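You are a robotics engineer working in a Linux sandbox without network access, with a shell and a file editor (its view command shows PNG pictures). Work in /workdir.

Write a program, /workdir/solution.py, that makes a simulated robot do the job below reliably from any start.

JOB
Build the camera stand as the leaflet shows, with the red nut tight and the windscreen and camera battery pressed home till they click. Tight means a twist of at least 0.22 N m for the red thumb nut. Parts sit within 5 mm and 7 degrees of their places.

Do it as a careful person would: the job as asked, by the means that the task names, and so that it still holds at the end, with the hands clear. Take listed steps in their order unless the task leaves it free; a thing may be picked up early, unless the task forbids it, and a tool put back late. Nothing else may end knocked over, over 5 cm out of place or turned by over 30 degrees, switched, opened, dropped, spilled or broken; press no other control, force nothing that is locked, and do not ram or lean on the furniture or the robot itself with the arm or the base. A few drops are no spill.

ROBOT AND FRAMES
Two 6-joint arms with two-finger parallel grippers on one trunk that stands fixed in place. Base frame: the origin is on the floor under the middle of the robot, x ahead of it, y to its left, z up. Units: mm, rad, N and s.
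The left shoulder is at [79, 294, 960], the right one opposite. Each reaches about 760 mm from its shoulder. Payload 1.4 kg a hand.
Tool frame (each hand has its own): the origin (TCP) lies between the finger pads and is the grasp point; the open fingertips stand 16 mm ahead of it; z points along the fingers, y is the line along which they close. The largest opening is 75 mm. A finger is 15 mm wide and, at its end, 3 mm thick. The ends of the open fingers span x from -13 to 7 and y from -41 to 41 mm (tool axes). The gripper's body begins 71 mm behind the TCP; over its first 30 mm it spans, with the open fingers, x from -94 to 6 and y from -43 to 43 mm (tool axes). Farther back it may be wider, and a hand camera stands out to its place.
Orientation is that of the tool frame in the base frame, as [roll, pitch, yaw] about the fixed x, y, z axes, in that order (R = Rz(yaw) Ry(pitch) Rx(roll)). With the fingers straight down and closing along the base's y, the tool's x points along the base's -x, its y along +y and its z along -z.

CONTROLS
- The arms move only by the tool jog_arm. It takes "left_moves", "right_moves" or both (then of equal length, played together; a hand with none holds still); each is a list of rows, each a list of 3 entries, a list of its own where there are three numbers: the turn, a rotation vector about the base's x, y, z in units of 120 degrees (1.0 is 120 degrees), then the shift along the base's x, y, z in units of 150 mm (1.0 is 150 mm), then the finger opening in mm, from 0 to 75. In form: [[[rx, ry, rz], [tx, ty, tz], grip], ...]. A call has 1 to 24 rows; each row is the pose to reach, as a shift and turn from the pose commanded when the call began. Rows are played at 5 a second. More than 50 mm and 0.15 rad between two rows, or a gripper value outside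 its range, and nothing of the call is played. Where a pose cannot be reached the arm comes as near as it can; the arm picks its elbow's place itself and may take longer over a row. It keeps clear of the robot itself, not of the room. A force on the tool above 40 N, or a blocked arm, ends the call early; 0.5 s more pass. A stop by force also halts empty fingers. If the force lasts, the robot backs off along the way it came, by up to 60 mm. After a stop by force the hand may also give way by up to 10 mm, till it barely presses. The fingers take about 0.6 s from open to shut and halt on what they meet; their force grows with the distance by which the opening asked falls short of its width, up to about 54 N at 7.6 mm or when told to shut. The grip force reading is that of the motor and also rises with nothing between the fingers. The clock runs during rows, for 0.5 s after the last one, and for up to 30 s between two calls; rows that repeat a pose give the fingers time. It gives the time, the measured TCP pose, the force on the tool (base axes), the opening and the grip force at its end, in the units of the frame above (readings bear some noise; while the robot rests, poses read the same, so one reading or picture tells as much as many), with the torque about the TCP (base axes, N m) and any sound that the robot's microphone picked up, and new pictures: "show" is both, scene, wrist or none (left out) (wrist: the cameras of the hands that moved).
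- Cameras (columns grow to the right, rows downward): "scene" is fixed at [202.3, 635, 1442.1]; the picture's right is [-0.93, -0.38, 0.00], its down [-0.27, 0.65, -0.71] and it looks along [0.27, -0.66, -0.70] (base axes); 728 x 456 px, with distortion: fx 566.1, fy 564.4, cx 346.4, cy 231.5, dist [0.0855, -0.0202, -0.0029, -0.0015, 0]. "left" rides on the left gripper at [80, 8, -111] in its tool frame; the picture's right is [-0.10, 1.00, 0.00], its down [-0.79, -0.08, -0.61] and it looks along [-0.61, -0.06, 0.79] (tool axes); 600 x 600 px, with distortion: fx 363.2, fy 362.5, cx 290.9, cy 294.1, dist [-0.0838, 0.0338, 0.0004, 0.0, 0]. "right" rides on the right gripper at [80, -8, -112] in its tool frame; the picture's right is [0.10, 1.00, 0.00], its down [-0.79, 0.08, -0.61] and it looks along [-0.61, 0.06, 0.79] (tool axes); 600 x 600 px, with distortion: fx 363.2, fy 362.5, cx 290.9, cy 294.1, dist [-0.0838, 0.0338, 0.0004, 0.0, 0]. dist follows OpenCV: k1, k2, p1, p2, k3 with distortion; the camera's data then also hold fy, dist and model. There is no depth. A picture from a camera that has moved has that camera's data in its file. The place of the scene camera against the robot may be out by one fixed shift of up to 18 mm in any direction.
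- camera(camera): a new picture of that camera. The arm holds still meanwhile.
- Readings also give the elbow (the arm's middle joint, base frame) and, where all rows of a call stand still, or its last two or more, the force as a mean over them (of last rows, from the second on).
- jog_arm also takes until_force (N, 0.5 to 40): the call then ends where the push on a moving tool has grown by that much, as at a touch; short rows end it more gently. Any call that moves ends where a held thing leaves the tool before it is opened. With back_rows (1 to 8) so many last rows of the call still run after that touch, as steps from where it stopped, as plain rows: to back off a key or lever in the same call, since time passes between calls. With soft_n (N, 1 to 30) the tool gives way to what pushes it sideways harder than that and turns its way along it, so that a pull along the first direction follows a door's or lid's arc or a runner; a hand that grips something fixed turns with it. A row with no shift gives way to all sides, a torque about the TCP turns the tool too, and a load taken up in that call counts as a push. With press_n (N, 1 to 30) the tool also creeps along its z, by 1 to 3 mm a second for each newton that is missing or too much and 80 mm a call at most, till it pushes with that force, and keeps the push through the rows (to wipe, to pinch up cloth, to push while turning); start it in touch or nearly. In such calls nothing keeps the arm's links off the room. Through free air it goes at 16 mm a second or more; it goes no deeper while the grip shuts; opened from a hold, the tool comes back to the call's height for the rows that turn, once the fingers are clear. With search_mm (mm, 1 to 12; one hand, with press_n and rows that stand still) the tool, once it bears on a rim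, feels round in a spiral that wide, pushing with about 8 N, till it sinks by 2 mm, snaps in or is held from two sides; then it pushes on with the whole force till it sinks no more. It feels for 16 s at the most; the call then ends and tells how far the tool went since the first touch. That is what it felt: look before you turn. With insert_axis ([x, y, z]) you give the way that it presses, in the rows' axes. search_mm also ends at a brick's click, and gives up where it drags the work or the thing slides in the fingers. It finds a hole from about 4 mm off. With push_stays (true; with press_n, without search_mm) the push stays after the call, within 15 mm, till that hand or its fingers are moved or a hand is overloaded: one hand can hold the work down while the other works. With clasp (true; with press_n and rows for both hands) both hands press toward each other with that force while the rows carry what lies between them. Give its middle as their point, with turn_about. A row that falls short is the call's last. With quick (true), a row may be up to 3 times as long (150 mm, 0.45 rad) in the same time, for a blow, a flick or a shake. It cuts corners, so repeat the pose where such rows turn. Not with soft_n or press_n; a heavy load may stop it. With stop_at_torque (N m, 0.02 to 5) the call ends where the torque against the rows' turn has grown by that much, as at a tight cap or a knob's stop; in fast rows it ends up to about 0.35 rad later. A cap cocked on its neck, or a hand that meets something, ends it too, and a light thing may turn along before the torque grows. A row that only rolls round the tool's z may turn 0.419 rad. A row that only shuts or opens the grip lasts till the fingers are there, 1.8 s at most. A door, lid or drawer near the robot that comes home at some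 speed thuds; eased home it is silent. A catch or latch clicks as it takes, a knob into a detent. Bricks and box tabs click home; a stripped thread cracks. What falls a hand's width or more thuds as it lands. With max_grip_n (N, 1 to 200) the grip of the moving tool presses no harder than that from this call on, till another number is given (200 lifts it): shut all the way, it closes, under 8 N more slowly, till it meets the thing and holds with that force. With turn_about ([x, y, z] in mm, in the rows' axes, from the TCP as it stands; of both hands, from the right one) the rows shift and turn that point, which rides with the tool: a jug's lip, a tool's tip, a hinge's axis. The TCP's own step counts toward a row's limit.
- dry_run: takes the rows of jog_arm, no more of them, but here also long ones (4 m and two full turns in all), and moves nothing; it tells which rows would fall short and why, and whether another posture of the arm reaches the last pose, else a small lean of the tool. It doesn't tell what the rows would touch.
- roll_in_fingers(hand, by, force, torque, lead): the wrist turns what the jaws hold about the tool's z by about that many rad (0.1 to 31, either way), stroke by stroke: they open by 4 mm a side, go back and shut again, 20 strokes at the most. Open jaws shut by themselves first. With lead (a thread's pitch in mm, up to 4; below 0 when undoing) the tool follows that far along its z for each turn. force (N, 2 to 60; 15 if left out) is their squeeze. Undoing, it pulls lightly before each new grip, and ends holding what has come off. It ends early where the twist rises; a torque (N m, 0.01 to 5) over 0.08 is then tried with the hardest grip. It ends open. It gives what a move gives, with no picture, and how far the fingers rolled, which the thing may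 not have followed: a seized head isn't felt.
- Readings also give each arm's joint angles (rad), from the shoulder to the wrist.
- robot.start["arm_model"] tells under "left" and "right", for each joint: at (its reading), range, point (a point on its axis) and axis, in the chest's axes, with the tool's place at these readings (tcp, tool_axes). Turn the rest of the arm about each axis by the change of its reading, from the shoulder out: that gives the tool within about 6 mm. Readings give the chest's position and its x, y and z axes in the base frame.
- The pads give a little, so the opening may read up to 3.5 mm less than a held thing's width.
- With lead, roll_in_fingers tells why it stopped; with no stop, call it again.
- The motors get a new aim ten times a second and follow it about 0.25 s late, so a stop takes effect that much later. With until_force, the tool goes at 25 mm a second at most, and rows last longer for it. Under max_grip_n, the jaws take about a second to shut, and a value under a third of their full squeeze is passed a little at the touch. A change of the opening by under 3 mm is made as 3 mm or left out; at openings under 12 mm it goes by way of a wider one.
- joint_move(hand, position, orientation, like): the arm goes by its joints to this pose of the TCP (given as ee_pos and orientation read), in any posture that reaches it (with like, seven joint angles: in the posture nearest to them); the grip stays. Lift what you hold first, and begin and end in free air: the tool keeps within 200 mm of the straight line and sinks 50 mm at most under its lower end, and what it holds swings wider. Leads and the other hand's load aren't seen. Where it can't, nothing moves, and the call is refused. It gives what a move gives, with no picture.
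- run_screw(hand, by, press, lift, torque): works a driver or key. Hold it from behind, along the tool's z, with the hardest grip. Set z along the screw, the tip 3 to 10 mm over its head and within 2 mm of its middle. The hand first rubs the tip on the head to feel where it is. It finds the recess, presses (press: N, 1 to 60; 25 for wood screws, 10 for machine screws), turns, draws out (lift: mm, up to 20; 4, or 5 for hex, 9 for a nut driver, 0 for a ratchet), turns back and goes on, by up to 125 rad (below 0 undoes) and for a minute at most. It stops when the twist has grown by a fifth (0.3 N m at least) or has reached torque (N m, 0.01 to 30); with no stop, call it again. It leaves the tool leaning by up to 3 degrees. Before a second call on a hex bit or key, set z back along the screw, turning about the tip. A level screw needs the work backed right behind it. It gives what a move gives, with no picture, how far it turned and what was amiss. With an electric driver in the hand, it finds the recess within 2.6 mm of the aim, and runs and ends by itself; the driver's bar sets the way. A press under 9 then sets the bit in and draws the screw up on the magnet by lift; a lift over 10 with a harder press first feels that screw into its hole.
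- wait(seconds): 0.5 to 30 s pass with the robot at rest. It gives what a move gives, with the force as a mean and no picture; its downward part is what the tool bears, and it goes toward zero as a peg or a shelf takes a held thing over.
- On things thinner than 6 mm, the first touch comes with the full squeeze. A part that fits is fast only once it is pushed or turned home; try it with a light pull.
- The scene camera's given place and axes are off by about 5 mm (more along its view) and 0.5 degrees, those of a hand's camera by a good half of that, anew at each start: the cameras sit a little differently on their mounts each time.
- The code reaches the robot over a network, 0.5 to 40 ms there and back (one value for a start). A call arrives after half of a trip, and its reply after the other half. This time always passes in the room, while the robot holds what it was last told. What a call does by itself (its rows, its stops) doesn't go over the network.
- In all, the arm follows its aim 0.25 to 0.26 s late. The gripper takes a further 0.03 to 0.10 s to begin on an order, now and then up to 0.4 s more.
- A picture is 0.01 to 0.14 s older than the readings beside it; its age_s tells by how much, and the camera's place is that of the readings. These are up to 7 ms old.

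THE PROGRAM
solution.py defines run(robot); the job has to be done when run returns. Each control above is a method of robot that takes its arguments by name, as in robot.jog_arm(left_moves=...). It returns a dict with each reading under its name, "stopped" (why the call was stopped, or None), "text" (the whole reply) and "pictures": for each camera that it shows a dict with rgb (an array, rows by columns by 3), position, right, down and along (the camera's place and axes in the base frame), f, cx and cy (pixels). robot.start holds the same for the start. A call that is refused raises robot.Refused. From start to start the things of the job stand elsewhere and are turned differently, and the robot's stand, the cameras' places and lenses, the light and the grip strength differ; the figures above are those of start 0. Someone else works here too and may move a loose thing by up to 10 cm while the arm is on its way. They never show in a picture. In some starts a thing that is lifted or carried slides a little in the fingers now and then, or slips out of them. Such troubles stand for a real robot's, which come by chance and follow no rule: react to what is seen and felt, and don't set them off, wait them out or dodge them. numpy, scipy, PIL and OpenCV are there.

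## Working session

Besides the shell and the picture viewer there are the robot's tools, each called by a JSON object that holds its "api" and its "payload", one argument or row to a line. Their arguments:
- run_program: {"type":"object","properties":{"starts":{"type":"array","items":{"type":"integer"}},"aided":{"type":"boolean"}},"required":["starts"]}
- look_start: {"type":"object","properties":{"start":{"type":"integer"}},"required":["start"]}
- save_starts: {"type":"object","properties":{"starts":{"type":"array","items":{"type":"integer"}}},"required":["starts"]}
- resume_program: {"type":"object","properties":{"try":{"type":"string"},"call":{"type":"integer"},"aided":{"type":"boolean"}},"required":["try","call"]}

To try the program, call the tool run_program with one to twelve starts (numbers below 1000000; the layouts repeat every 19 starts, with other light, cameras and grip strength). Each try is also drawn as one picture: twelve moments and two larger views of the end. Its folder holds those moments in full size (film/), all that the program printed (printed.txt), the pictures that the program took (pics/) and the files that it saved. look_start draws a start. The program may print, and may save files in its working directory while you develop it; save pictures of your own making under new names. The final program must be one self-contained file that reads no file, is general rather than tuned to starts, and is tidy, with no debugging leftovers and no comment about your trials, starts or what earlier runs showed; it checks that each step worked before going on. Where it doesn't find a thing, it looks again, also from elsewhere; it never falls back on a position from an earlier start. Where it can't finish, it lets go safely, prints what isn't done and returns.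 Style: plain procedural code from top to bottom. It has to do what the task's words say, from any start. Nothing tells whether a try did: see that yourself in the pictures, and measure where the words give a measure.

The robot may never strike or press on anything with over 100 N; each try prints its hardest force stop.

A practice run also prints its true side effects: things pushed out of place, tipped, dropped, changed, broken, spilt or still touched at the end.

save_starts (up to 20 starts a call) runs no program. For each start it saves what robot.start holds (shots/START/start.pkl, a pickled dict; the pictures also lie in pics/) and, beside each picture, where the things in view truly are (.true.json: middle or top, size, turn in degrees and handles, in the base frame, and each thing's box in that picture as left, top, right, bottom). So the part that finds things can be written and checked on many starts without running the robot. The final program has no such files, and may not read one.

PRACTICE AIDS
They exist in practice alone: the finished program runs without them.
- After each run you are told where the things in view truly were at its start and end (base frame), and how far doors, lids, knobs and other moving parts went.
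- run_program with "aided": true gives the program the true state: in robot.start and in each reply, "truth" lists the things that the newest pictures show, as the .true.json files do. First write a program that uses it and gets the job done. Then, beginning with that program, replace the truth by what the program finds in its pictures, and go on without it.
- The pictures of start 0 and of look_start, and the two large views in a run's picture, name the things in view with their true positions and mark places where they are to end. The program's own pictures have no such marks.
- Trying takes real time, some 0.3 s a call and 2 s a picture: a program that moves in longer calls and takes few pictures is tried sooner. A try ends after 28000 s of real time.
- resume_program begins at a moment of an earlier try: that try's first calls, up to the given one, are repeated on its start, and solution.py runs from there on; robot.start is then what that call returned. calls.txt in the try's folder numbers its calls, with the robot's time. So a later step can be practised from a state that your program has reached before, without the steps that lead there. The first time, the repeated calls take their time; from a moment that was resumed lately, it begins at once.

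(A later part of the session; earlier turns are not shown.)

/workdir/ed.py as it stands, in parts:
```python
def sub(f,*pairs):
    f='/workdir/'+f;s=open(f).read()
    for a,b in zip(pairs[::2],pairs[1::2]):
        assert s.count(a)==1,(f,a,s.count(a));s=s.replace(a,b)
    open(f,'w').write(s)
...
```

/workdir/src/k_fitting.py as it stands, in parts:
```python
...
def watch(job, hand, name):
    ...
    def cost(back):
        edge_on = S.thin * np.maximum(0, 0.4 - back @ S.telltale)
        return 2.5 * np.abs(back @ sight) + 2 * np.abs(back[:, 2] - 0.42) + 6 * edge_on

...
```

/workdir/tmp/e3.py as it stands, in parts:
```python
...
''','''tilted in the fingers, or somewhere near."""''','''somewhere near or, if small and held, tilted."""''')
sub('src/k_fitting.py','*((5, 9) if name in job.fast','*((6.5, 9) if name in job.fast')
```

```bash
cd /workdir && cat src/j_handling.py
```

```text
# ---------------------------------------------------------------- picking up, passing on and setting down

# Spreads: by about how many mm and degrees a part may differ from where it is thought to be.
IN_HAND, SLID, SWUNG = (4, 0.5, 4, 1.5, 8, 1.5), (8, 1, 8, 3, 18, 3), (6, 1, 6, 3, 12, 3)
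OFFERED = (3, 3, 3, 2, 2, 2)
SEATED, SETTLING, STANDING = (0.4, 0.4, 1.5, 0.7, 0.7, 1.5), (1.5, 1.5, 6, 2.5, 3.5, 2.5), (0.4, 0.4, 1, 1, 1, 3)
COARSE, FINE = (10, 8, 6, 4, 3, 2, 1.5, 1, 1), (5, 4, 3, 2, 1.5, 1, 1, 0.8, 0.8)


def squashed(S, axis, ratio):
    """A soft shape pressed flatter along an axis."""
    A, S = np.eye(3) + (ratio - 1) * np.outer(axis, axis), copy(S)
    planes = np.c_[S.planes[:, :3] @ inv(A), S.planes[:, 3]]
    S.planes = planes / np.linalg.norm(planes[:, :3], axis=1, keepdims=True)
    S.P, S.tangent, S.N1, S.N2 = S.P @ A, unit(S.tangent @ A), unit(S.N1 @ inv(A)), unit(S.N2 @ inv(A))
    return S


def shape_now(job, b):
    hand = job.hands.get(b.hand)
    return squashed(b.shape, b.pose[1, :3], (hand.width + 0.5) / hand.held_width) if hand and b.shape.give else b.shape


def swung(pose):
    """The poses in the tool frame that a held part can come to by swinging between the fingertips."""
    return [frame(8 * Z) @ spin(Y, angle) @ frame(-8 * Z) @ pose for angle in range(15, 360, 15)]


def best_start(views, b, others, hints):
    """Puts a body where its edges fit best: at its own pose, a hint, somewhere near or, if small and held, tilted."""
    steps = np.random.default_rng(0).normal(size=(15, 6)) * np.r_[b.spread[:3], np.radians(b.spread[3:])] * 1.8
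    middle, best = frame(carry(b.pose, b.shape.middle)), None
    angles = (12, -12, 24, -24, 36, -36) if b.hand and b.shape.radius < 39 else ()
    tilted = [middle @ spin(Y, angle) @ inv(middle) @ b.pose for angle in angles]
    nearby = [nudge(b.pivot, step) @ inv(b.pivot) @ b.pose for step in steps]
    for k, pose in enumerate([b.pose, *hints, *tilted, *nearby]):
        trial = body(b.shape, pose, b.hand, b.spread, b.pivot)
        settle([copy(V) for V in views], [trial], COARSE, others)
        trial.score = trial.met - 0.5 * trial.seen - 8 * (k > len(hints))
        best = trial if best is None or trial.score > best.score else best
        if k >= len(hints) and best.share > (0.86 if k < len(hints) + len(tilted) else 0.72):
            break
    b.pose = best.pose


def observe(job, hands, spreads):
    """Looks with these hands' cameras and fits the named things, each within its spread, and the hands together."""
    views = [look(job, hand) for hand in hands]
    own = [V.hand for V in views]
    bodies = {}
    for name, spread in spreads.items():
        b = job.things[name]
        pose = place_of(job, b)
        bodies[name] = (body(shape_now(job, b), b.pose, b.hand, spread, np.eye(4)) if b.hand in own else
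                        body(shape_now(job, b), pose, None, spread, pose if spread in (SEATED, SETTLING) else None))
    others = [body(KIT, np.eye(4)), *things_as_seen(job, views, spreads)]
    for name, b in bodies.items():
        hints = ([nearest_turn(b.shape, seat_of(job, name), b.pose)] if b.spread == SETTLING else
                 swung(b.pose) if b.spread == SWUNG else [])
        best_start(views, b, others + [o for o in bodies.values() if o is not b], hints)
    settle(views, list(bodies.values()), FINE, others)
    for name, b in bodies.items():
        b.hidden = b.seen <= 25
        b.good = b.share > 0.55 and not b.hidden
    if all(b.good or b.hidden for b in bodies.values()):
        for hand, V in zip(hands, views):
            learn(hand, V)
    for name, b in bodies.items():
        old = job.things[name]
        if b.good:
            pose = nearest_turn(b.shape, b.pose, old.pose if b.hand == old.hand else place_of(job, old))
            pose = grounded(b.shape, pose) if b.spread == RESTING else pose
            old.pose = pose if b.hand == old.hand else inv(tool_pose(job.hands[old.hand])) @ pose
    return views, bodies


def take(job, hand, name, grasp, width, slant=np.eye(4), excess=3):
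    """Shuts the fingers on a part that lies about or that the other hand holds."""
    b = job.things[name]
    giver, known, planned = job.hands.get(b.hand), b.pose, place_of(job, b) @ grasp @ slant
    travel(job, hand, backed(planned, APPROACH), opened(width))
    spread = OFFERED if giver else RESTING if lift_for(job, name) == FREE_LIFT else STANDING
    if not observe(job, [hand], {name: spread})[1][name].good or not giver and offset(b.shape, b.pose, known)[0] > 8:
        if giver:
            observe(job, [hand, giver], {name: SWUNG})
        raise Trouble(f"the {name} is not where it was")
    pose = place_of(job, b) @ grasp @ slant
    if leeway(postures_for(hand, pose))[0] < 0.03:
        pose = frame(pose[:3, 3], planned[:3, :3])
    glide(job, hand, backed(pose, 20), hold=2)
    glide(job, hand, pose, 5, hold=2)
    miss = size(apart(tool_pose(hand), pose))[0]
    if miss > 6:
        raise Trouble(f"the {hand.name} hand met something on its way to the {name}")
    if miss > 1.5 or slant[:3, 3].any():
        glide(job, hand, raised(pose, -2.5 * slant[:3, 3].any()), 5)
    tire_of(b.shape, grasp)
    set_grip(job, hand, 0, max_grip_n=b.shape.squeeze if width > 6 else 200)
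    if not max(width - 4 - b.shape.give, 1) < hand.width < width + excess:
        raise Trouble(f"the {hand.name} hand did not get hold of the {name}")
    b.pose, b.hand = inv(grasp @ frame(slant[:3, 3])), hand.name
    hand.load, hand.held_width = name, width
    if giver:
        back_off(job, giver)


def back_off(job, hand):
    """Opens the fingers a little and draws them back."""
    hand.load = None
    set_grip(job, hand, opened(hand.held_width, 9), max_grip_n=200)
    withdraw(job, hand, backed(tool_pose(hand), APPROACH), 8)


def let_go(job, hand):
    b = job.things[hand.load]
    b.pose, b.hand = place_of(job, b), None
    back_off(job, hand)


def check_hold(job, hand):
    """Finds how the part lies in the fingers."""
    if not any(observe(job, [hand], {hand.load: spread})[1][hand.load].good for spread in (IN_HAND, SLID)):
        observe(job, [hand], {hand.load: SWUNG})
        raise Trouble(f"the {hand.load} does not show in the {hand.name} hand")


def weigh_rivals(job, name, views):
    """Lets these views speak for or against each of the ways in which a part might lie."""
    b, S, others = job.things[name], PARTS[name], things_as_seen(job, [], (name,))
    masks = [unexplained(V, S.colour, others) for V in views]
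    fits = [rate(S, pose, views, masks, others) for _, pose in b.rivals]
    gains = [40 * hollow_match(views[0], S, fit.pose, others) if S.hollow else fit.score for fit in fits]
    b.rivals = [(score + gain, pose) for (score, pose), gain in zip(b.rivals, gains)]
    b.rivals.sort(key=lambda rival: -rival[0])
    b.pose = b.rivals[0][1]
    return any(plausible(fit) for fit in fits)


def make_sure(job, name):
    """Looks at a part from close by till it is clear which way round it lies."""
    b, S, taken = job.things[name], PARTS[name], []
    while len(b.rivals) > 1 and b.rivals[1][0] > 0.96 * b.rivals[0][0] - 45 and len(taken) < 4:
        faces = np.array([pose[:3, :3] @ S.telltale for _, pose in b.rivals[:2]]).T
        V = look_at(job, carry(b.pose, S.skin[::40]), (170, 210, 260), lambda back: 4 * (
            1 - (back @ faces).max(1)) + sum(2 * (back @ old > 0.9) for old in taken), (name,))
        taken.append(unit(lens_pose(V)[:3, 3] - carry(b.pose, S.middle)))
        if not weigh_rivals(job, name, [V]):
            raise Trouble(f"the {name} is not where it was")
    b.rivals = []


def put_aside(job, hand):
    """Lays the held part down on a free spot: on one of its sides if the hand can do that, else as it hangs."""
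    name, b = hand.load, job.things[hand.load]
    S, hanging = b.shape, frame(R=place_of(job, b)[:3, :3])
    hanging = frame(-carry(hanging, S.middle) * [1, 1, 0] - carry(hanging, S.corners)[:, 2].min() * Z) @ hanging
    poses = [pose @ T for pose in resting_poses(job, name, S.rests[:max(S.firm, 1)], 6) for T in S.turns]
    poses += resting_poses(job, name, [hanging], 6)
    tools = np.reshape([raised(pose, height) @ inv(b.pose) for height in (3, 10, 25) for pose in poses], (-1, 4, 4))
    widths, solids = np.full(len(tools), hand.held_width), obstacles(job, hand, (), False)
    for k in np.flatnonzero(tool_costs(hand, tools, widths, 60, None, 10) < np.inf):
        if tool_costs(hand, tools[[k]], widths[[k]], 60, solids, 10)[0] < np.inf:
            park(job, job.hands[OTHER[hand.name]])
            travel(job, hand, raised(tools[k], 60))
            glide(job, hand, raised(tools[k], -2), 4, may_stop=True, until_force=15)
            return let_go(job, hand)
    raise Trouble(f"there is no place to lay the {name} down")


def fetch(job, name):
    """Takes a part out of a tight spot and lays it down where there is more room."""
    hand, grasp, width = choose_pinch(job, name)
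    park(job, job.hands[OTHER[hand.name]])
    take(job, hand, name, grasp, width, excess=12)
    glide(job, hand, raised(tool_pose(hand), FREE_LIFT), 6)
    put_aside(job, hand)
    hunt(job, name)


def pick_up(job, name):
    """Lifts a part with the grasp that leads best to its seat, or else fetches it out to where that can be done."""
    make_sure(job, name)
    pick, lift = choose_pick(job, name), lift_for(job, name)
    if pick is None:
        return fetch(job, name)
    hand, grasp, width, slant = pick
    park(job, job.hands[OTHER[hand.name]])
    take(job, hand, name, grasp, width, slant)
    glide(job, hand, raised(tool_pose(hand), lift), 6)
    check_hold(job, hand)


def present_grasp(job, name):
    b = job.things[name]
    return grasp_list([inv(b.pose)], [job.hands[b.hand].held_width], [0], MADE)


def set_down(job, hand, pose):
    b = job.things[hand.load]
    travel(job, hand, raised(pose, 25) @ inv(b.pose))
    check_hold(job, hand)
    glide(job, hand, raised(pose, 8) @ inv(b.pose), hold=2)
    glide(job, hand, raised(pose, -1) @ inv(b.pose), 3)
    let_go(job, hand)
    b.pose = pose


def hand_over(job, giver, grasp, width, meeting):
    name, taker = giver.load, job.hands[OTHER[giver.name]]
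    park(job, taker)
    travel(job, giver, meeting @ inv(job.things[name].pose))
    check_hold(job, giver)
    take(job, taker, name, grasp, width)
    park(job, giver)
    check_hold(job, taker)


def meeting_is_free(job, name, grasp, meeting):
    """Whether both arms have room at a meeting."""
    b = job.things[name]
    giver, taker = job.hands[b.hand], job.hands[OTHER[b.hand]]
    given, taken = (np.concatenate([postures_for(hand, backed(T, length)) for length in (0, APPROACH)])
                    for hand, T in ((giver, meeting @ inv(b.pose)), (taker, meeting @ grasp)))
    return (clearance(giver, given, obstacles(job, giver, (name,), False), WIDEST, load_skin(job, giver)).min() > 20
            and clearance(taker, taken, obstacles(job, taker, (name,), False), WIDEST).min() > 20
            and clearance(taker, taken, arm_solids(giver, given[0])[1:], WIDEST).min() > 25
            and clearance(giver, given, arm_solids(taker, taken[0])[1:], WIDEST).min() > 25)


def regrasp(job, name):
    """Sets the held part down or passes it to the other hand, whichever brings it nearer to its seat."""
    S, hand = PARTS[name], job.hands[job.things[name].hand]
    grasps, held, lying_about = grasps_of(S), present_grasp(job, name), resting_poses(job, name, S.rests[:S.firm])
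    values = {side: costs for side, (costs, _) in seating_costs(job, name, grasps).items()}
    solids = {side: obstacles(job, job.hands[side], (name,), False) for side in HANDS}
    for _ in range(3):
        downs = []
        for pose in lying_about:
            (cost,), (turned,) = access(hand, S, held, pose, FREE_LIFT, solids[hand.name], 10)
            if cost < np.inf:
                onward = min((access(job.hands[side], S, grasps, pose, FREE_LIFT, solids[side])[0]
                              + grasps.costs + values[side]).min() for side in HANDS)
                downs.append((cost + REGRASP + onward, pose @ turned))
        cost, pose = min(downs, key=lambda down: down[0], default=(np.inf, None))
        ways = handovers(job, S, hand, held, [0], grasps, values[OTHER[hand.name]])
        for passing, _, grasp, width, meeting in ways[:300]:
            if passing + 0.5 < cost and meeting_is_free(job, name, grasp, meeting):
                return hand_over(job, hand, grasp, width, meeting)
        if cost < np.inf:
            return set_down(job, hand, pose)
        values = with_regrasp(job, name, grasps, values, {side: grasps.costs for side in HANDS})
    put_aside(job, hand)
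    hunt(job, name)
```

```bash
cd /workdir && cp -r src tmp/src_060 && python - <<'E'
from ed import *
sub('src/k_fitting.py', "edge_on = S.thin * np.maximum(0, 0.4 - back @ S.telltale)", "edge_on = S.thin * np.maximum(0, 0.2 - np.abs(back @ S.telltale))")
E
grep -n "edge_on" src/k_fitting.py; python mk.py stop=diffuser; python lint.py; cat k15.py; echo ------; cat k19.py
```

```text
15:        edge_on = S.thin * np.maximum(0, 0.2 - np.abs(back @ S.telltale))
16:        return 2.5 * np.abs(back @ sight) + 2 * np.abs(back[:, 2] - 0.42) + 6 * edge_on
unused global run
attrs never read set()
no docstring []
from vw import *
import re,os
rows=[]
for d in sorted(glob.glob('runs/0[345][0-9]_*/log.txt')):
    run=d.split('/')[1]
    if not os.path.exists(d[:-7]+'v020.pkl') or int(run[:3])<37: continue
    t=open(d).read();m=re.search(r'put_in diffuser (.*?)\n(.*?)DONE diffuser',t,re.S)
    if not m: continue
    os_=re.findall(r' o(\d+) (.*diffuser.*)',m[2]);n=int(os_[0][0])
    if os_[0][1].count('kit')<2: print(run,'single');continue
    Vs=[load(run+'',n-1),load(run,n)];c=carry(Vs[0].things['lamp'][2],[-6.7,0,125])
    ang=[np.degrees(np.arcsin(unit(lens_pose(V)[:3,3]-c)[0])) for V in Vs]
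    sh=[float(re.search(r'diffuser ([\d.]+)',o)[1]) for _,o in os_]
    rounds=m[2].split('sink')[0].count('misfit 42')
    went=np.array([[float(x) for x in re.search(r'diffuser [\d.]+/\d+ \((.*?)\)',o)[1].replace('|',' ').split()] for _,o in os_[1:rounds]]).reshape(-1,6)
    rows.append((round(ang[1]),round(ang[0]),run[9:],rounds,min(sh[:max(rounds,1)]),sh[-1],went.sum(0)[[3,5]].round(1).tolist(),'shake'*('lean' in m[2]),m[2].count('sink'),m[2].count('TROUBLE')))
for r in sorted(rows): print(*r)
------
from lib import *
import re,os,glob,pickle,collections,sys
G=collections.defaultdict(list)
for d in sorted(glob.glob('runs/0[3-9][0-9]_*/log.txt')):
    run=d.split('/')[1];r=int(run[:3])
    if not os.path.exists(d[:-7]+'v020.pkl') or r<37: continue
    t=open(d).read()
    for name in PARTS:
        m=re.search(r'put_in %s (.*?)\n(.*?)(sink|TROUBLE)'%name,t,re.S)
        if not m: continue
        ns=[int(n) for n in re.findall(r' o(\d+) .*'+name,m[2])]
        if len(ns)<2: continue
        P=[pickle.load(open(d[:-7]+'v%03d.pkl'%n,'rb'))['things'][name][1] for n in ns]
        j=max(size(apart(a,b))[1] for a,b in zip(P,P[1:]));sh=max(size(apart(a,b))[0] for a,b in zip(P,P[1:]))
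        kind=name+('' if name!='diffuser' else ' edges' if abs(float(m[1].split('az')[1]))<45 else ' faces')
        G[kind,'old' if r<52 else 'tilted' if r<60 else str(r)].append((round(j,1),round(sh,1),int(run[9:])))
for k in sorted(G):
    v=sorted(G[k]);print(k,len(v),'median',v[len(v)//2][0],'top',[tuple(map(float,x)) for x in v[-5:]])
```

{"api": "run_program", "payload": {
  "starts": [234,246,249,254,255,256,257,258,259,260,261,262]
}}

```text
start 234: the program ran to its end; ended at 219 s after 94 calls; force stops 0; side effects: none; picture: runs/061_start234/film.png
truly, at the start (base frame, mm): silver post middle [553.0, 275.0, 839.0], turned -90.0 degrees; blue camera arm middle [408.0, 429.0, 754.0], turned -172.0 degrees; black camera middle [291.0, 38.0, 774.0], turned -161.0 degrees; small lamp middle [594.0, 152.0, 757.0], turned -13.0 degrees; white diffuser middle [478.0, -155.0, 770.0], turned -90.0 degrees; silver microphone middle [568.0, -170.0, 789.0], turned -90.0 degrees; red thumb nut middle [300.0, 191.0, 756.0], turned -31.0 degrees; yellow camera battery middle [369.0, -220.0, 749.0], turned 46.0 degrees; orange windscreen middle [299.0, 104.0, 759.0], turned 86.0 degrees; stand plate middle [448.0, 100.0, 767.0], turned -90.0 degrees; grey kit board middle [458.0, 100.0, 755.0], turned -90.0 degrees
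truly, at the end (base frame, mm): silver post middle [553.0, 275.0, 839.0], turned -90.0 degrees; blue camera arm middle [408.0, 429.0, 754.0], turned -172.0 degrees; black camera middle [291.0, 38.0, 774.0], turned -161.0 degrees; small lamp middle [509.0, 176.0, 805.0], turned -91.0 degrees; white diffuser middle [503.0, 176.0, 845.0], turned -91.0 degrees; silver microphone middle [568.0, -170.0, 789.0], turned -90.0 degrees; red thumb nut middle [300.0, 191.0, 756.0], turned -31.0 degrees; orange windscreen middle [299.0, 104.0, 759.0], turned 86.0 degrees; stand plate middle [448.0, 100.0, 767.0], turned -90.0 degrees; grey kit board middle [458.0, 100.0, 755.0], turned -90.0 degrees; stand leaflet middle [738.0, 100.0, 873.0], turned -90.0 degrees; grey tray middle [738.0, 475.0, 760.0], turned -90.0 degrees

start 246: the program ran to its end; ended at 240 s after 99 calls; force stops 0; side effects: none; picture: runs/061_start246/film.png
truly, at the start (base frame, mm): silver post middle [603.0, 175.0, 839.0], turned -90.0 degrees; blue camera arm middle [504.0, 239.0, 755.0], turned 155.0 degrees; black camera middle [372.0, -71.0, 774.0], turned -18.0 degrees; small lamp middle [638.0, 65.0, 757.0], turned -23.0 degrees; white diffuser middle [528.0, -255.0, 770.0], turned -90.0 degrees; silver microphone middle [618.0, -270.0, 789.0], turned -90.0 degrees; red thumb nut middle [542.0, 138.0, 756.0], turned -102.0 degrees; yellow camera battery middle [478.0, -209.0, 751.0], turned 34.0 degrees; orange windscreen middle [361.0, -173.0, 759.0], turned 150.0 degrees
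truly, at the end (base frame, mm): silver post middle [603.0, 175.0, 839.0], turned -90.0 degrees; blue camera arm middle [504.0, 239.0, 755.0], turned 155.0 degrees; black camera middle [372.0, -71.0, 774.0], turned -18.0 degrees; small lamp middle [560.0, 76.0, 805.0], turned -90.0 degrees; white diffuser middle [554.0, 76.0, 845.0], turned -90.0 degrees; silver microphone middle [618.0, -270.0, 789.0], turned -90.0 degrees; red thumb nut middle [542.0, 138.0, 756.0], turned -102.0 degrees; yellow camera battery middle [478.0, -209.0, 751.0], turned 34.0 degrees; orange windscreen middle [361.0, -173.0, 759.0], turned 150.0 degrees; stand plate middle [498.0, 0.0, 767.0], turned -90.0 degrees; grey kit board middle [508.0, 0.0, 755.0], turned -90.0 degrees; stand leaflet middle [799.0, -31.0, 873.0], turned -88.0 degrees; grey tray middle [788.0, 375.0, 760.0], turned -90.0 degrees; yellow cloth middle [796.0, 397.0, 763.0], its own corners [[817.0, 285.0, 745.0], [827.0, 400.0, 745.0], [717.0, 472.0, 745.0], [851.0, 364.0, 745.0]], 21% lying open

start 249: the program ran to its end; ended at 327 s after 101 calls; force stops 0; side effects: none; picture: runs/061_start249/film.png
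truly, at the start (base frame, mm): silver post middle [603.0, 275.0, 839.0], turned -90.0 degrees; blue camera arm middle [578.0, 376.0, 755.0], turned -173.0 degrees; black camera middle [363.0, -56.0, 774.0], turned -101.0 degrees; small lamp middle [635.0, -12.0, 757.0], turned -26.0 degrees; white diffuser middle [528.0, -155.0, 770.0], turned -90.0 degrees; silver microphone middle [618.0, -170.0, 789.0], turned -90.0 degrees; red thumb nut middle [357.0, 239.0, 756.0], turned -43.0 degrees; yellow camera battery middle [498.0, -289.0, 746.0], turned 54.0 degrees; orange windscreen middle [364.0, 110.0, 759.0], turned 1.0 degrees; stand plate middle [498.0, 100.0, 767.0], turned -90.0 degrees; grey kit board middle [508.0, 100.0, 755.0], turned -90.0 degrees
truly, at the end (base frame, mm): silver post middle [603.0, 275.0, 839.0], turned -90.0 degrees; blue camera arm middle [578.0, 376.0, 755.0], turned -173.0 degrees; black camera middle [363.0, -56.0, 774.0], turned -101.0 degrees; small lamp middle [559.0, 176.0, 805.0], turned -92.0 degrees; white diffuser middle [553.0, 176.0, 845.0], turned -92.0 degrees; silver microphone middle [618.0, -170.0, 789.0], turned -90.0 degrees; red thumb nut middle [357.0, 239.0, 756.0], turned -43.0 degrees; orange windscreen middle [364.0, 110.0, 759.0], turned 1.0 degrees; stand plate middle [498.0, 100.0, 767.0], turned -90.0 degrees; grey kit board middle [508.0, 100.0, 755.0], turned -90.0 degrees; stand leaflet middle [800.0, 61.0, 873.0], turned -88.0 degrees; grey tray middle [788.0, 475.0, 760.0], turned -90.0 degrees

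start 254: the program ran to its end; ended at 213 s after 88 calls; force stops 0; side effects: none; picture: runs/061_start254/film.png
truly, at the start (base frame, mm): silver post middle [553.0, 275.0, 839.0], turned -90.0 degrees; blue camera arm middle [421.0, 281.0, 755.0], turned -123.0 degrees; black camera middle [318.0, 63.0, 774.0], turned -115.0 degrees; small lamp middle [581.0, -29.0, 757.0], turned 49.0 degrees; white diffuser middle [478.0, -155.0, 770.0], turned -90.0 degrees; silver microphone middle [568.0, -170.0, 789.0], turned -90.0 degrees; red thumb nut middle [289.0, 131.0, 756.0], turned -81.0 degrees; yellow camera battery middle [420.0, -141.0, 751.0], turned 24.0 degrees; orange windscreen middle [323.0, -2.0, 759.0], turned 106.0 degrees; stand plate middle [448.0, 100.0, 767.0], turned -90.0 degrees; grey kit board middle [458.0, 100.0, 755.0], turned -90.0 degrees
truly, at the end (base frame, mm): silver post middle [553.0, 275.0, 839.0], turned -90.0 degrees; blue camera arm middle [421.0, 281.0, 755.0], turned -123.0 degrees; black camera middle [318.0, 63.0, 774.0], turned -115.0 degrees; small lamp middle [509.0, 176.0, 805.0], turned -90.0 degrees; white diffuser middle [503.0, 177.0, 845.0], turned -90.0 degrees; silver microphone middle [568.0, -170.0, 789.0], turned -90.0 degrees; red thumb nut middle [289.0, 131.0, 756.0], turned -81.0 degrees; orange windscreen middle [323.0, -2.0, 759.0], turned 106.0 degrees; stand plate middle [448.0, 100.0, 767.0], turned -90.0 degrees; grey kit board middle [458.0, 100.0, 755.0], turned -90.0 degrees; stand leaflet middle [745.0, 88.0, 873.0], turned -90.0 degrees; grey tray middle [738.0, 475.0, 760.0], turned -90.0 degrees

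start 255: the program ran to its end; ended at 203 s after 89 calls; force stops 0; side effects: none; picture: runs/061_start255/film.png
truly, at the start (base frame, mm): silver post middle [603.0, 325.0, 839.0], turned -90.0 degrees; blue camera arm middle [598.0, 417.0, 755.0], turned 115.0 degrees; black camera middle [459.0, -27.0, 774.0], turned -115.0 degrees; small lamp middle [694.0, 71.0, 773.0], turned -180.0 degrees; white diffuser middle [528.0, -105.0, 770.0], turned -90.0 degrees; silver microphone middle [618.0, -120.0, 789.0], turned -90.0 degrees; red thumb nut middle [370.0, -3.0, 756.0], turned 158.0 degrees; yellow camera battery middle [379.0, -154.0, 751.0], turned 95.0 degrees; orange windscreen middle [350.0, 61.0, 759.0], turned -171.0 degrees; stand plate middle [498.0, 150.0, 767.0], turned -90.0 degrees; grey kit board middle [508.0, 150.0, 755.0], turned -90.0 degrees
truly, at the end (base frame, mm): silver post middle [603.0, 325.0, 839.0], turned -90.0 degrees; blue camera arm middle [598.0, 417.0, 755.0], turned 115.0 degrees; black camera middle [459.0, -27.0, 774.0], turned -115.0 degrees; small lamp middle [559.0, 226.0, 805.0], turned -90.0 degrees; white diffuser middle [553.0, 226.0, 845.0], turned -90.0 degrees; silver microphone middle [618.0, -120.0, 789.0], turned -90.0 degrees; red thumb nut middle [370.0, -3.0, 756.0], turned 158.0 degrees; orange windscreen middle [350.0, 61.0, 759.0], turned -171.0 degrees; stand plate middle [498.0, 150.0, 767.0], turned -90.0 degrees; grey kit board middle [508.0, 150.0, 755.0], turned -90.0 degrees; stand leaflet middle [788.0, 150.0, 873.0], turned -90.0 degrees; grey tray middle [788.0, 525.0, 760.0], turned -90.0 degrees

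start 256: the program ran to its end; ended at 269 s after 108 calls; force stops 0; side effects: none; picture: runs/061_start256/film.png
truly, at the start (base frame, mm): silver post middle [553.0, 325.0, 839.0], turned -90.0 degrees; blue camera arm middle [458.0, 424.0, 755.0], turned -87.0 degrees; black camera middle [308.0, -7.0, 774.0], turned -172.0 degrees; small lamp middle [591.0, 236.0, 757.0], turned 168.0 degrees; white diffuser middle [478.0, -105.0, 770.0], turned -90.0 degrees; silver microphone middle [568.0, -120.0, 789.0], turned -90.0 degrees; red thumb nut middle [278.0, 290.0, 751.0], turned -15.0 degrees; yellow camera battery middle [616.0, -120.0, 751.0], turned -18.0 degrees; orange windscreen middle [410.0, 292.0, 759.0], turned 68.0 degrees; stand plate middle [448.0, 150.0, 767.0], turned -90.0 degrees; grey kit board middle [458.0, 150.0, 755.0], turned -90.0 degrees
truly, at the end (base frame, mm): silver post middle [553.0, 325.0, 839.0], turned -90.0 degrees; blue camera arm middle [458.0, 424.0, 755.0], turned -87.0 degrees; black camera middle [308.0, -7.0, 774.0], turned -172.0 degrees; small lamp middle [509.0, 226.0, 805.0], turned -90.0 degrees; white diffuser middle [502.0, 226.0, 845.0], turned -90.0 degrees; silver microphone middle [568.0, -120.0, 789.0], turned -90.0 degrees; red thumb nut middle [278.0, 290.0, 751.0], turned -15.0 degrees; yellow camera battery middle [616.0, -120.0, 751.0], turned -18.0 degrees; orange windscreen middle [410.0, 292.0, 759.0], turned 68.0 degrees; stand plate middle [448.0, 150.0, 767.0], turned -90.0 degrees; grey kit board middle [458.0, 150.0, 755.0], turned -90.0 degrees; stand leaflet middle [750.0, 147.0, 873.0], turned -92.0 degrees; grey tray middle [738.0, 525.0, 760.0], turned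 -90.0 degrees; yellow cloth middle [746.0, 547.0, 763.0], its own corners [[767.0, 435.0, 745.0], [777.0, 550.0, 745.0], [667.0, 622.0, 745.0], [801.0, 514.0, 745.0]], 21% lying open
[26] the left hand did not get hold of the lamp

start 257: the program ran to its end; ended at 227 s after 97 calls; force stops 0; side effects: none; picture: runs/061_start257/film.png
truly, at the start (base frame, mm): silver post middle [603.0, 175.0, 839.0], turned -90.0 degrees; blue camera arm middle [545.0, 308.0, 755.0], turned 39.0 degrees; black camera middle [355.0, 22.0, 774.0], turned -31.0 degrees; small lamp middle [629.0, -94.0, 757.0], turned -28.0 degrees; white diffuser middle [528.0, -255.0, 770.0], turned -90.0 degrees; silver microphone middle [618.0, -270.0, 789.0], turned -90.0 degrees; red thumb nut middle [455.0, 154.0, 756.0], turned -32.0 degrees; yellow camera battery middle [557.0, -272.0, 751.0], turned -179.0 degrees; orange windscreen middle [343.0, -166.0, 759.0], turned 153.0 degrees; stand plate middle [498.0, 0.0, 767.0], turned -90.0 degrees; grey kit board middle [508.0, 0.0, 755.0], turned -90.0 degrees
truly, at the end (base frame, mm): silver post middle [603.0, 175.0, 839.0], turned -90.0 degrees; blue camera arm middle [545.0, 308.0, 755.0], turned 39.0 degrees; black camera middle [355.0, 22.0, 774.0], turned -31.0 degrees; small lamp middle [559.0, 76.0, 805.0], turned -90.0 degrees; white diffuser middle [553.0, 76.0, 845.0], turned -90.0 degrees; silver microphone middle [618.0, -270.0, 789.0], turned -90.0 degrees; red thumb nut middle [455.0, 154.0, 756.0], turned -32.0 degrees; yellow camera battery middle [557.0, -272.0, 751.0], turned -179.0 degrees; orange windscreen middle [343.0, -166.0, 759.0], turned 153.0 degrees; stand plate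 middle [498.0, 0.0, 767.0], turned -90.0 degrees; grey kit board middle [508.0, 0.0, 755.0], turned -90.0 degrees; stand leaflet middle [788.0, 0.0, 873.0], turned -90.0 degrees; grey tray middle [788.0, 375.0, 760.0], turned -90.0 degrees; yellow cloth middle [796.0, 397.0, 763.0], its own corners [[817.0, 285.0, 745.0], [827.0, 400.0, 745.0], [717.0, 472.0, 745.0], [851.0, 364.0, 745.0]], 21% lying open

start 258: the program ran to its end; ended at 194 s after 84 calls; force stops 0; side effects: none; picture: runs/061_start258/film.png
truly, at the start (base frame, mm): silver post middle [553.0, 225.0, 839.0], turned -90.0 degrees; blue camera arm middle [560.0, 320.0, 755.0], turned 32.0 degrees; black camera middle [358.0, -115.0, 776.0], turned -90.0 degrees; small lamp middle [596.0, -117.0, 757.0], turned 179.0 degrees; white diffuser middle [478.0, -205.0, 770.0], turned -90.0 degrees; silver microphone middle [568.0, -220.0, 789.0], turned -90.0 degrees; red thumb nut middle [497.0, 200.0, 756.0], turned 76.0 degrees; yellow camera battery middle [429.0, -294.0, 746.0], turned -158.0 degrees; orange windscreen middle [276.0, 48.0, 757.0], turned -135.0 degrees; stand plate middle [448.0, 50.0, 767.0], turned -90.0 degrees; grey kit board middle [458.0, 50.0, 755.0], turned -90.0 degrees
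truly, at the end (base frame, mm): silver post middle [553.0, 225.0, 839.0], turned -90.0 degrees; blue camera arm middle [560.0, 320.0, 755.0], turned 32.0 degrees; small lamp middle [509.0, 126.0, 805.0], turned -90.0 degrees; white diffuser middle [503.0, 126.0, 845.0], turned -90.0 degrees; silver microphone middle [568.0, -220.0, 789.0], turned -90.0 degrees; red thumb nut middle [497.0, 200.0, 756.0], turned 75.0 degrees; orange windscreen middle [276.0, 48.0, 757.0], turned -135.0 degrees; stand plate middle [448.0, 50.0, 767.0], turned -90.0 degrees; grey kit board middle [458.0, 50.0, 755.0], turned -90.0 degrees; stand leaflet middle [748.0, 15.0, 873.0], turned -90.0 degrees; grey tray middle [738.0, 425.0, 760.0], turned -90.0 degrees; yellow cloth middle [746.0, 446.0, 763.0], its own corners [[767.0, 335.0, 745.0], [777.0, 449.0, 745.0], [667.0, 522.0, 745.0], [801.0, 414.0, 745.0]], 21% lying open

start 259: the program ran to its end; ended at 219 s after 98 calls; force stops 0; side effects: none; picture: runs/061_start259/film.png
truly, at the start (base frame, mm): silver post middle [503.0, 225.0, 839.0], turned -90.0 degrees; blue camera arm middle [398.0, 335.0, 755.0], turned 9.0 degrees; black camera middle [246.0, -10.0, 774.0], turned -141.0 degrees; small lamp middle [508.0, -55.0, 776.0], turned -30.0 degrees; white diffuser middle [428.0, -205.0, 770.0], turned -90.0 degrees; silver microphone middle [518.0, -220.0, 789.0], turned -90.0 degrees; red thumb nut middle [279.0, 202.0, 756.0], turned 75.0 degrees; yellow camera battery middle [263.0, -133.0, 751.0], turned -70.0 degrees; orange windscreen middle [226.0, -71.0, 757.0], turned -137.0 degrees; stand plate middle [398.0, 50.0, 767.0], turned -90.0 degrees; grey kit board middle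 [408.0, 50.0, 755.0], turned -90.0 degrees; stand leaflet middle [698.0, 11.0, 873.0], turned -88.0 degrees
truly, at the end (base frame, mm): silver post middle [503.0, 225.0, 839.0], turned -90.0 degrees; blue camera arm middle [399.0, 335.0, 755.0], turned 9.0 degrees; black camera middle [246.0, -10.0, 774.0], turned -141.0 degrees; small lamp middle [459.0, 126.0, 805.0], turned -90.0 degrees; white diffuser middle [453.0, 126.0, 845.0], turned -90.0 degrees; silver microphone middle [518.0, -220.0, 789.0], turned -90.0 degrees; red thumb nut middle [279.0, 202.0, 756.0], turned 74.0 degrees; yellow camera battery middle [263.0, -133.0, 751.0], turned -70.0 degrees; orange windscreen middle [226.0, -71.0, 757.0], turned -137.0 degrees; stand plate middle [398.0, 50.0, 767.0], turned -90.0 degrees; grey kit board middle [408.0, 50.0, 755.0], turned -90.0 degrees; stand leaflet middle [698.0, 11.0, 873.0], turned -88.0 degrees; grey tray middle [688.0, 425.0, 760.0], turned -90.0 degrees

start 260: the program ran to its end; ended at 207 s after 88 calls; force stops 0; side effects: none; picture: runs/061_start260/film.png
truly, at the start (base frame, mm): silver post middle [603.0, 125.0, 839.0], turned -90.0 degrees; blue camera arm middle [464.0, 147.0, 755.0], turned -103.0 degrees; black camera middle [354.0, -7.0, 774.0], turned -121.0 degrees; small lamp middle [567.0, -206.0, 756.0], turned -175.0 degrees; white diffuser middle [528.0, -305.0, 770.0], turned -90.0 degrees; silver microphone middle [618.0, -320.0, 789.0], turned -90.0 degrees; red thumb nut middle [330.0, -142.0, 754.0], turned 84.0 degrees; yellow camera battery middle [448.0, -375.0, 748.0], turned 73.0 degrees; orange windscreen middle [468.0, -191.0, 759.0], turned -13.0 degrees
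truly, at the end (base frame, mm): silver post middle [603.0, 125.0, 839.0], turned -90.0 degrees; blue camera arm middle [464.0, 147.0, 755.0], turned -103.0 degrees; black camera middle [354.0, -7.0, 774.0], turned -121.0 degrees; small lamp middle [559.0, 26.0, 805.0], turned -90.0 degrees; white diffuser middle [553.0, 26.0, 845.0], turned -90.0 degrees; red thumb nut middle [330.0, -142.0, 754.0], turned 84.0 degrees; yellow camera battery middle [448.0, -376.0, 748.0], turned 73.0 degrees; orange windscreen middle [468.0, -191.0, 759.0], turned -13.0 degrees; stand plate middle [498.0, -50.0, 767.0], turned -90.0 degrees; grey kit board middle [508.0, -50.0, 755.0], turned -90.0 degrees; stand leaflet middle [801.0, -93.0, 873.0], turned -89.0 degrees; grey tray middle [788.0, 325.0, 760.0], turned -90.0 degrees; yellow cloth middle [796.0, 346.0, 763.0], its own corners [[817.0, 235.0, 745.0], [827.0, 349.0, 745.0], [717.0, 422.0, 745.0], [851.0, 314.0, 745.0]], 21% lying open

start 261: the program ran to its end; ended at 222 s after 98 calls; force stops 0; side effects: none; picture: runs/061_start261/film.png
truly, at the start (base frame, mm): silver post middle [603.0, 275.0, 839.0], turned -90.0 degrees; blue camera arm middle [523.0, 285.0, 755.0], turned -179.0 degrees; black camera middle [364.0, 96.0, 774.0], turned -60.0 degrees; small lamp middle [564.0, -78.0, 757.0], turned -155.0 degrees; white diffuser middle [528.0, -155.0, 770.0], turned -90.0 degrees; silver microphone middle [618.0, -170.0, 789.0], turned -90.0 degrees; red thumb nut middle [345.0, 242.0, 756.0], turned 16.0 degrees; yellow camera battery middle [419.0, -192.0, 751.0], turned 81.0 degrees; orange windscreen middle [368.0, 170.0, 759.0], turned 129.0 degrees; stand plate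 middle [498.0, 100.0, 767.0], turned -90.0 degrees; grey kit board middle [508.0, 100.0, 755.0], turned -90.0 degrees
truly, at the end (base frame, mm): silver post middle [603.0, 275.0, 839.0], turned -90.0 degrees; blue camera arm middle [523.0, 285.0, 755.0], turned -179.0 degrees; black camera middle [364.0, 96.0, 774.0], turned -60.0 degrees; small lamp middle [559.0, 176.0, 805.0], turned -90.0 degrees; white diffuser middle [552.0, 176.0, 845.0], turned -90.0 degrees; silver microphone middle [618.0, -170.0, 789.0], turned -90.0 degrees; red thumb nut middle [345.0, 242.0, 756.0], turned 16.0 degrees; yellow camera battery middle [419.0, -192.0, 751.0], turned 81.0 degrees; orange windscreen middle [368.0, 170.0, 759.0], turned 129.0 degrees; stand plate middle [498.0, 100.0, 767.0], turned -90.0 degrees; grey kit board middle [508.0, 100.0, 755.0], turned -90.0 degrees; stand leaflet middle [798.0, -30.0, 873.0], turned -88.0 degrees; grey tray middle [788.0, 475.0, 760.0], turned -90.0 degrees

start 262: the program ran to its end; ended at 222 s after 94 calls; force stops 0; side effects: none; picture: runs/061_start262/film.png
truly, at the start (base frame, mm): silver post middle [553.0, 225.0, 839.0], turned -90.0 degrees; blue camera arm middle [547.0, 338.0, 755.0], turned -91.0 degrees; black camera middle [358.0, -115.0, 776.0], turned -90.0 degrees; small lamp middle [589.0, -63.0, 757.0], turned -123.0 degrees; white diffuser middle [478.0, -205.0, 770.0], turned -90.0 degrees; silver microphone middle [568.0, -220.0, 789.0], turned -90.0 degrees; red thumb nut middle [453.0, 203.0, 756.0], turned 37.0 degrees; yellow camera battery middle [358.0, -306.0, 746.0], turned -145.0 degrees; orange windscreen middle [303.0, -38.0, 759.0], turned -49.0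 degrees; stand plate middle [448.0, 50.0, 767.0], turned -90.0 degrees; grey kit board middle [458.0, 50.0, 755.0], turned -90.0 degrees
truly, at the end (base frame, mm): silver post middle [553.0, 225.0, 839.0], turned -90.0 degrees; blue camera arm middle [547.0, 338.0, 755.0], turned -91.0 degrees; black camera middle [358.0, -115.0, 776.0], turned -90.0 degrees; small lamp middle [509.0, 126.0, 805.0], turned -92.0 degrees; white diffuser middle [502.0, 127.0, 845.0], turned -92.0 degrees; red thumb nut middle [453.0, 203.0, 756.0], turned 37.0 degrees; yellow camera battery middle [358.0, -306.0, 746.0], turned -145.0 degrees; orange windscreen middle [303.0, -38.0, 759.0], turned -49.0 degrees; stand plate middle [448.0, 50.0, 767.0], turned -90.0 degrees; grey kit board middle [458.0, 50.0, 755.0], turned -90.0 degrees; stand leaflet middle [748.0, 26.0, 873.0], turned -88.0 degrees; grey tray middle [738.0, 425.0, 760.0], turned -90.0 degrees; yellow cloth middle [746.0, 447.0, 763.0], its own corners [[767.0, 335.0, 745.0], [777.0, 450.0, 745.0], [667.0, 522.0, 745.0], [801.0, 414.0, 745.0]], 21% lying open
```

```bash
cd /workdir && python k15.py | awk '{print}' | grep -E " (234|246|249|25[4-9]|26[0-2]) " ; python k19.py | grep diffuser; ./lg 061_start249 'TROUBLE|put_in|DONE|pick|take|hand_over|set_down|hunt' | head -40
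```

```text
0 -70 234 3 0.94 0.96 [1.0, 0.5]  1 0
('diffuser edges', '60') 9 median 0.8 top [(0.8, 0.4, 249.0), (1.0, 0.6, 245.0), (1.6, 1.3, 248.0), (4.8, 2.6, 247.0), (5.6, 1.7, 246.0)]
('diffuser edges', '61') 9 median 1.4 top [(1.4, 0.4, 246.0), (1.6, 0.2, 257.0), (1.9, 0.4, 234.0), (2.2, 1.1, 261.0), (8.5, 0.9, 249.0)]
('diffuser edges', 'old') 58 median 1.1 top [(2.6, 0.9, 143.0), (3.4, 1.2, 172.0), (5.8, 0.9, 177.0), (8.7, 2.3, 128.0), (8.9, 3.3, 90.0)]
('diffuser edges', 'tilted') 36 median 0.9 top [(1.6, 0.3, 195.0), (1.8, 0.6, 190.0), (2.3, 0.4, 208.0), (2.7, 0.7, 219.0), (4.6, 0.6, 215.0)]
('diffuser faces', '60') 3 median 1.0 top [(0.3, 0.2, 240.0), (1.0, 0.8, 250.0), (1.2, 0.5, 243.0)]
('diffuser faces', '61') 3 median 0.6 top [(0.5, 0.7, 259.0), (0.6, 0.6, 258.0), (0.6, 1.3, 262.0)]
('diffuser faces', 'old') 22 median 0.6 top [(1.0, 0.5, 174.0), (1.1, 1.0, 87.0), (1.3, 0.6, 175.0), (1.7, 1.0, 88.0), (1.8, 1.3, 118.0)]
('diffuser faces', 'tilted') 13 median 0.6 top [(0.9, 0.6, 182.0), (1.1, 0.4, 213.0), (1.5, 0.3, 186.0), (2.6, 1.1, 224.0), (2.7, 1.6, 221.0)]
== 061_start249
[18 54s] hunt camera
[29 192s] take lamp left w39.5 slant[0. 0. 0.]0 p[  97.9 -128.3   24.1] tilt47 az-27 grasp [12. 28. 84.] [-0.7 -0.7  0. ]
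[37 205s] hand_over p[-85.2 -15.  213.5] tilt81 az-60
[39 214s] take lamp right w39.5 slant[0. 0. 0.]0 p[-43.1 -36.7 193.8] tilt83 az78 grasp [  0.3 -19.   84. ] [1. 0. 0.]
[49 233s] put_in lamp p[62.4 55.3 90.6] tilt90 az0
[67 260s] DONE lamp offset 1.2 mm 2.3 deg
[70 278s] take diffuser left w55.0 slant[0. 0. 0.]0 p[  18.5 -254.7   50.5] tilt61 az-0 grasp [11.   0.  50.4] [-0.9  0.  -0.5]
[79 293s] put_in diffuser p[ 36.8  77.8 121.6] tilt71 az-3
[101 327s] DONE diffuser offset 1.7 mm 1.7 deg
```

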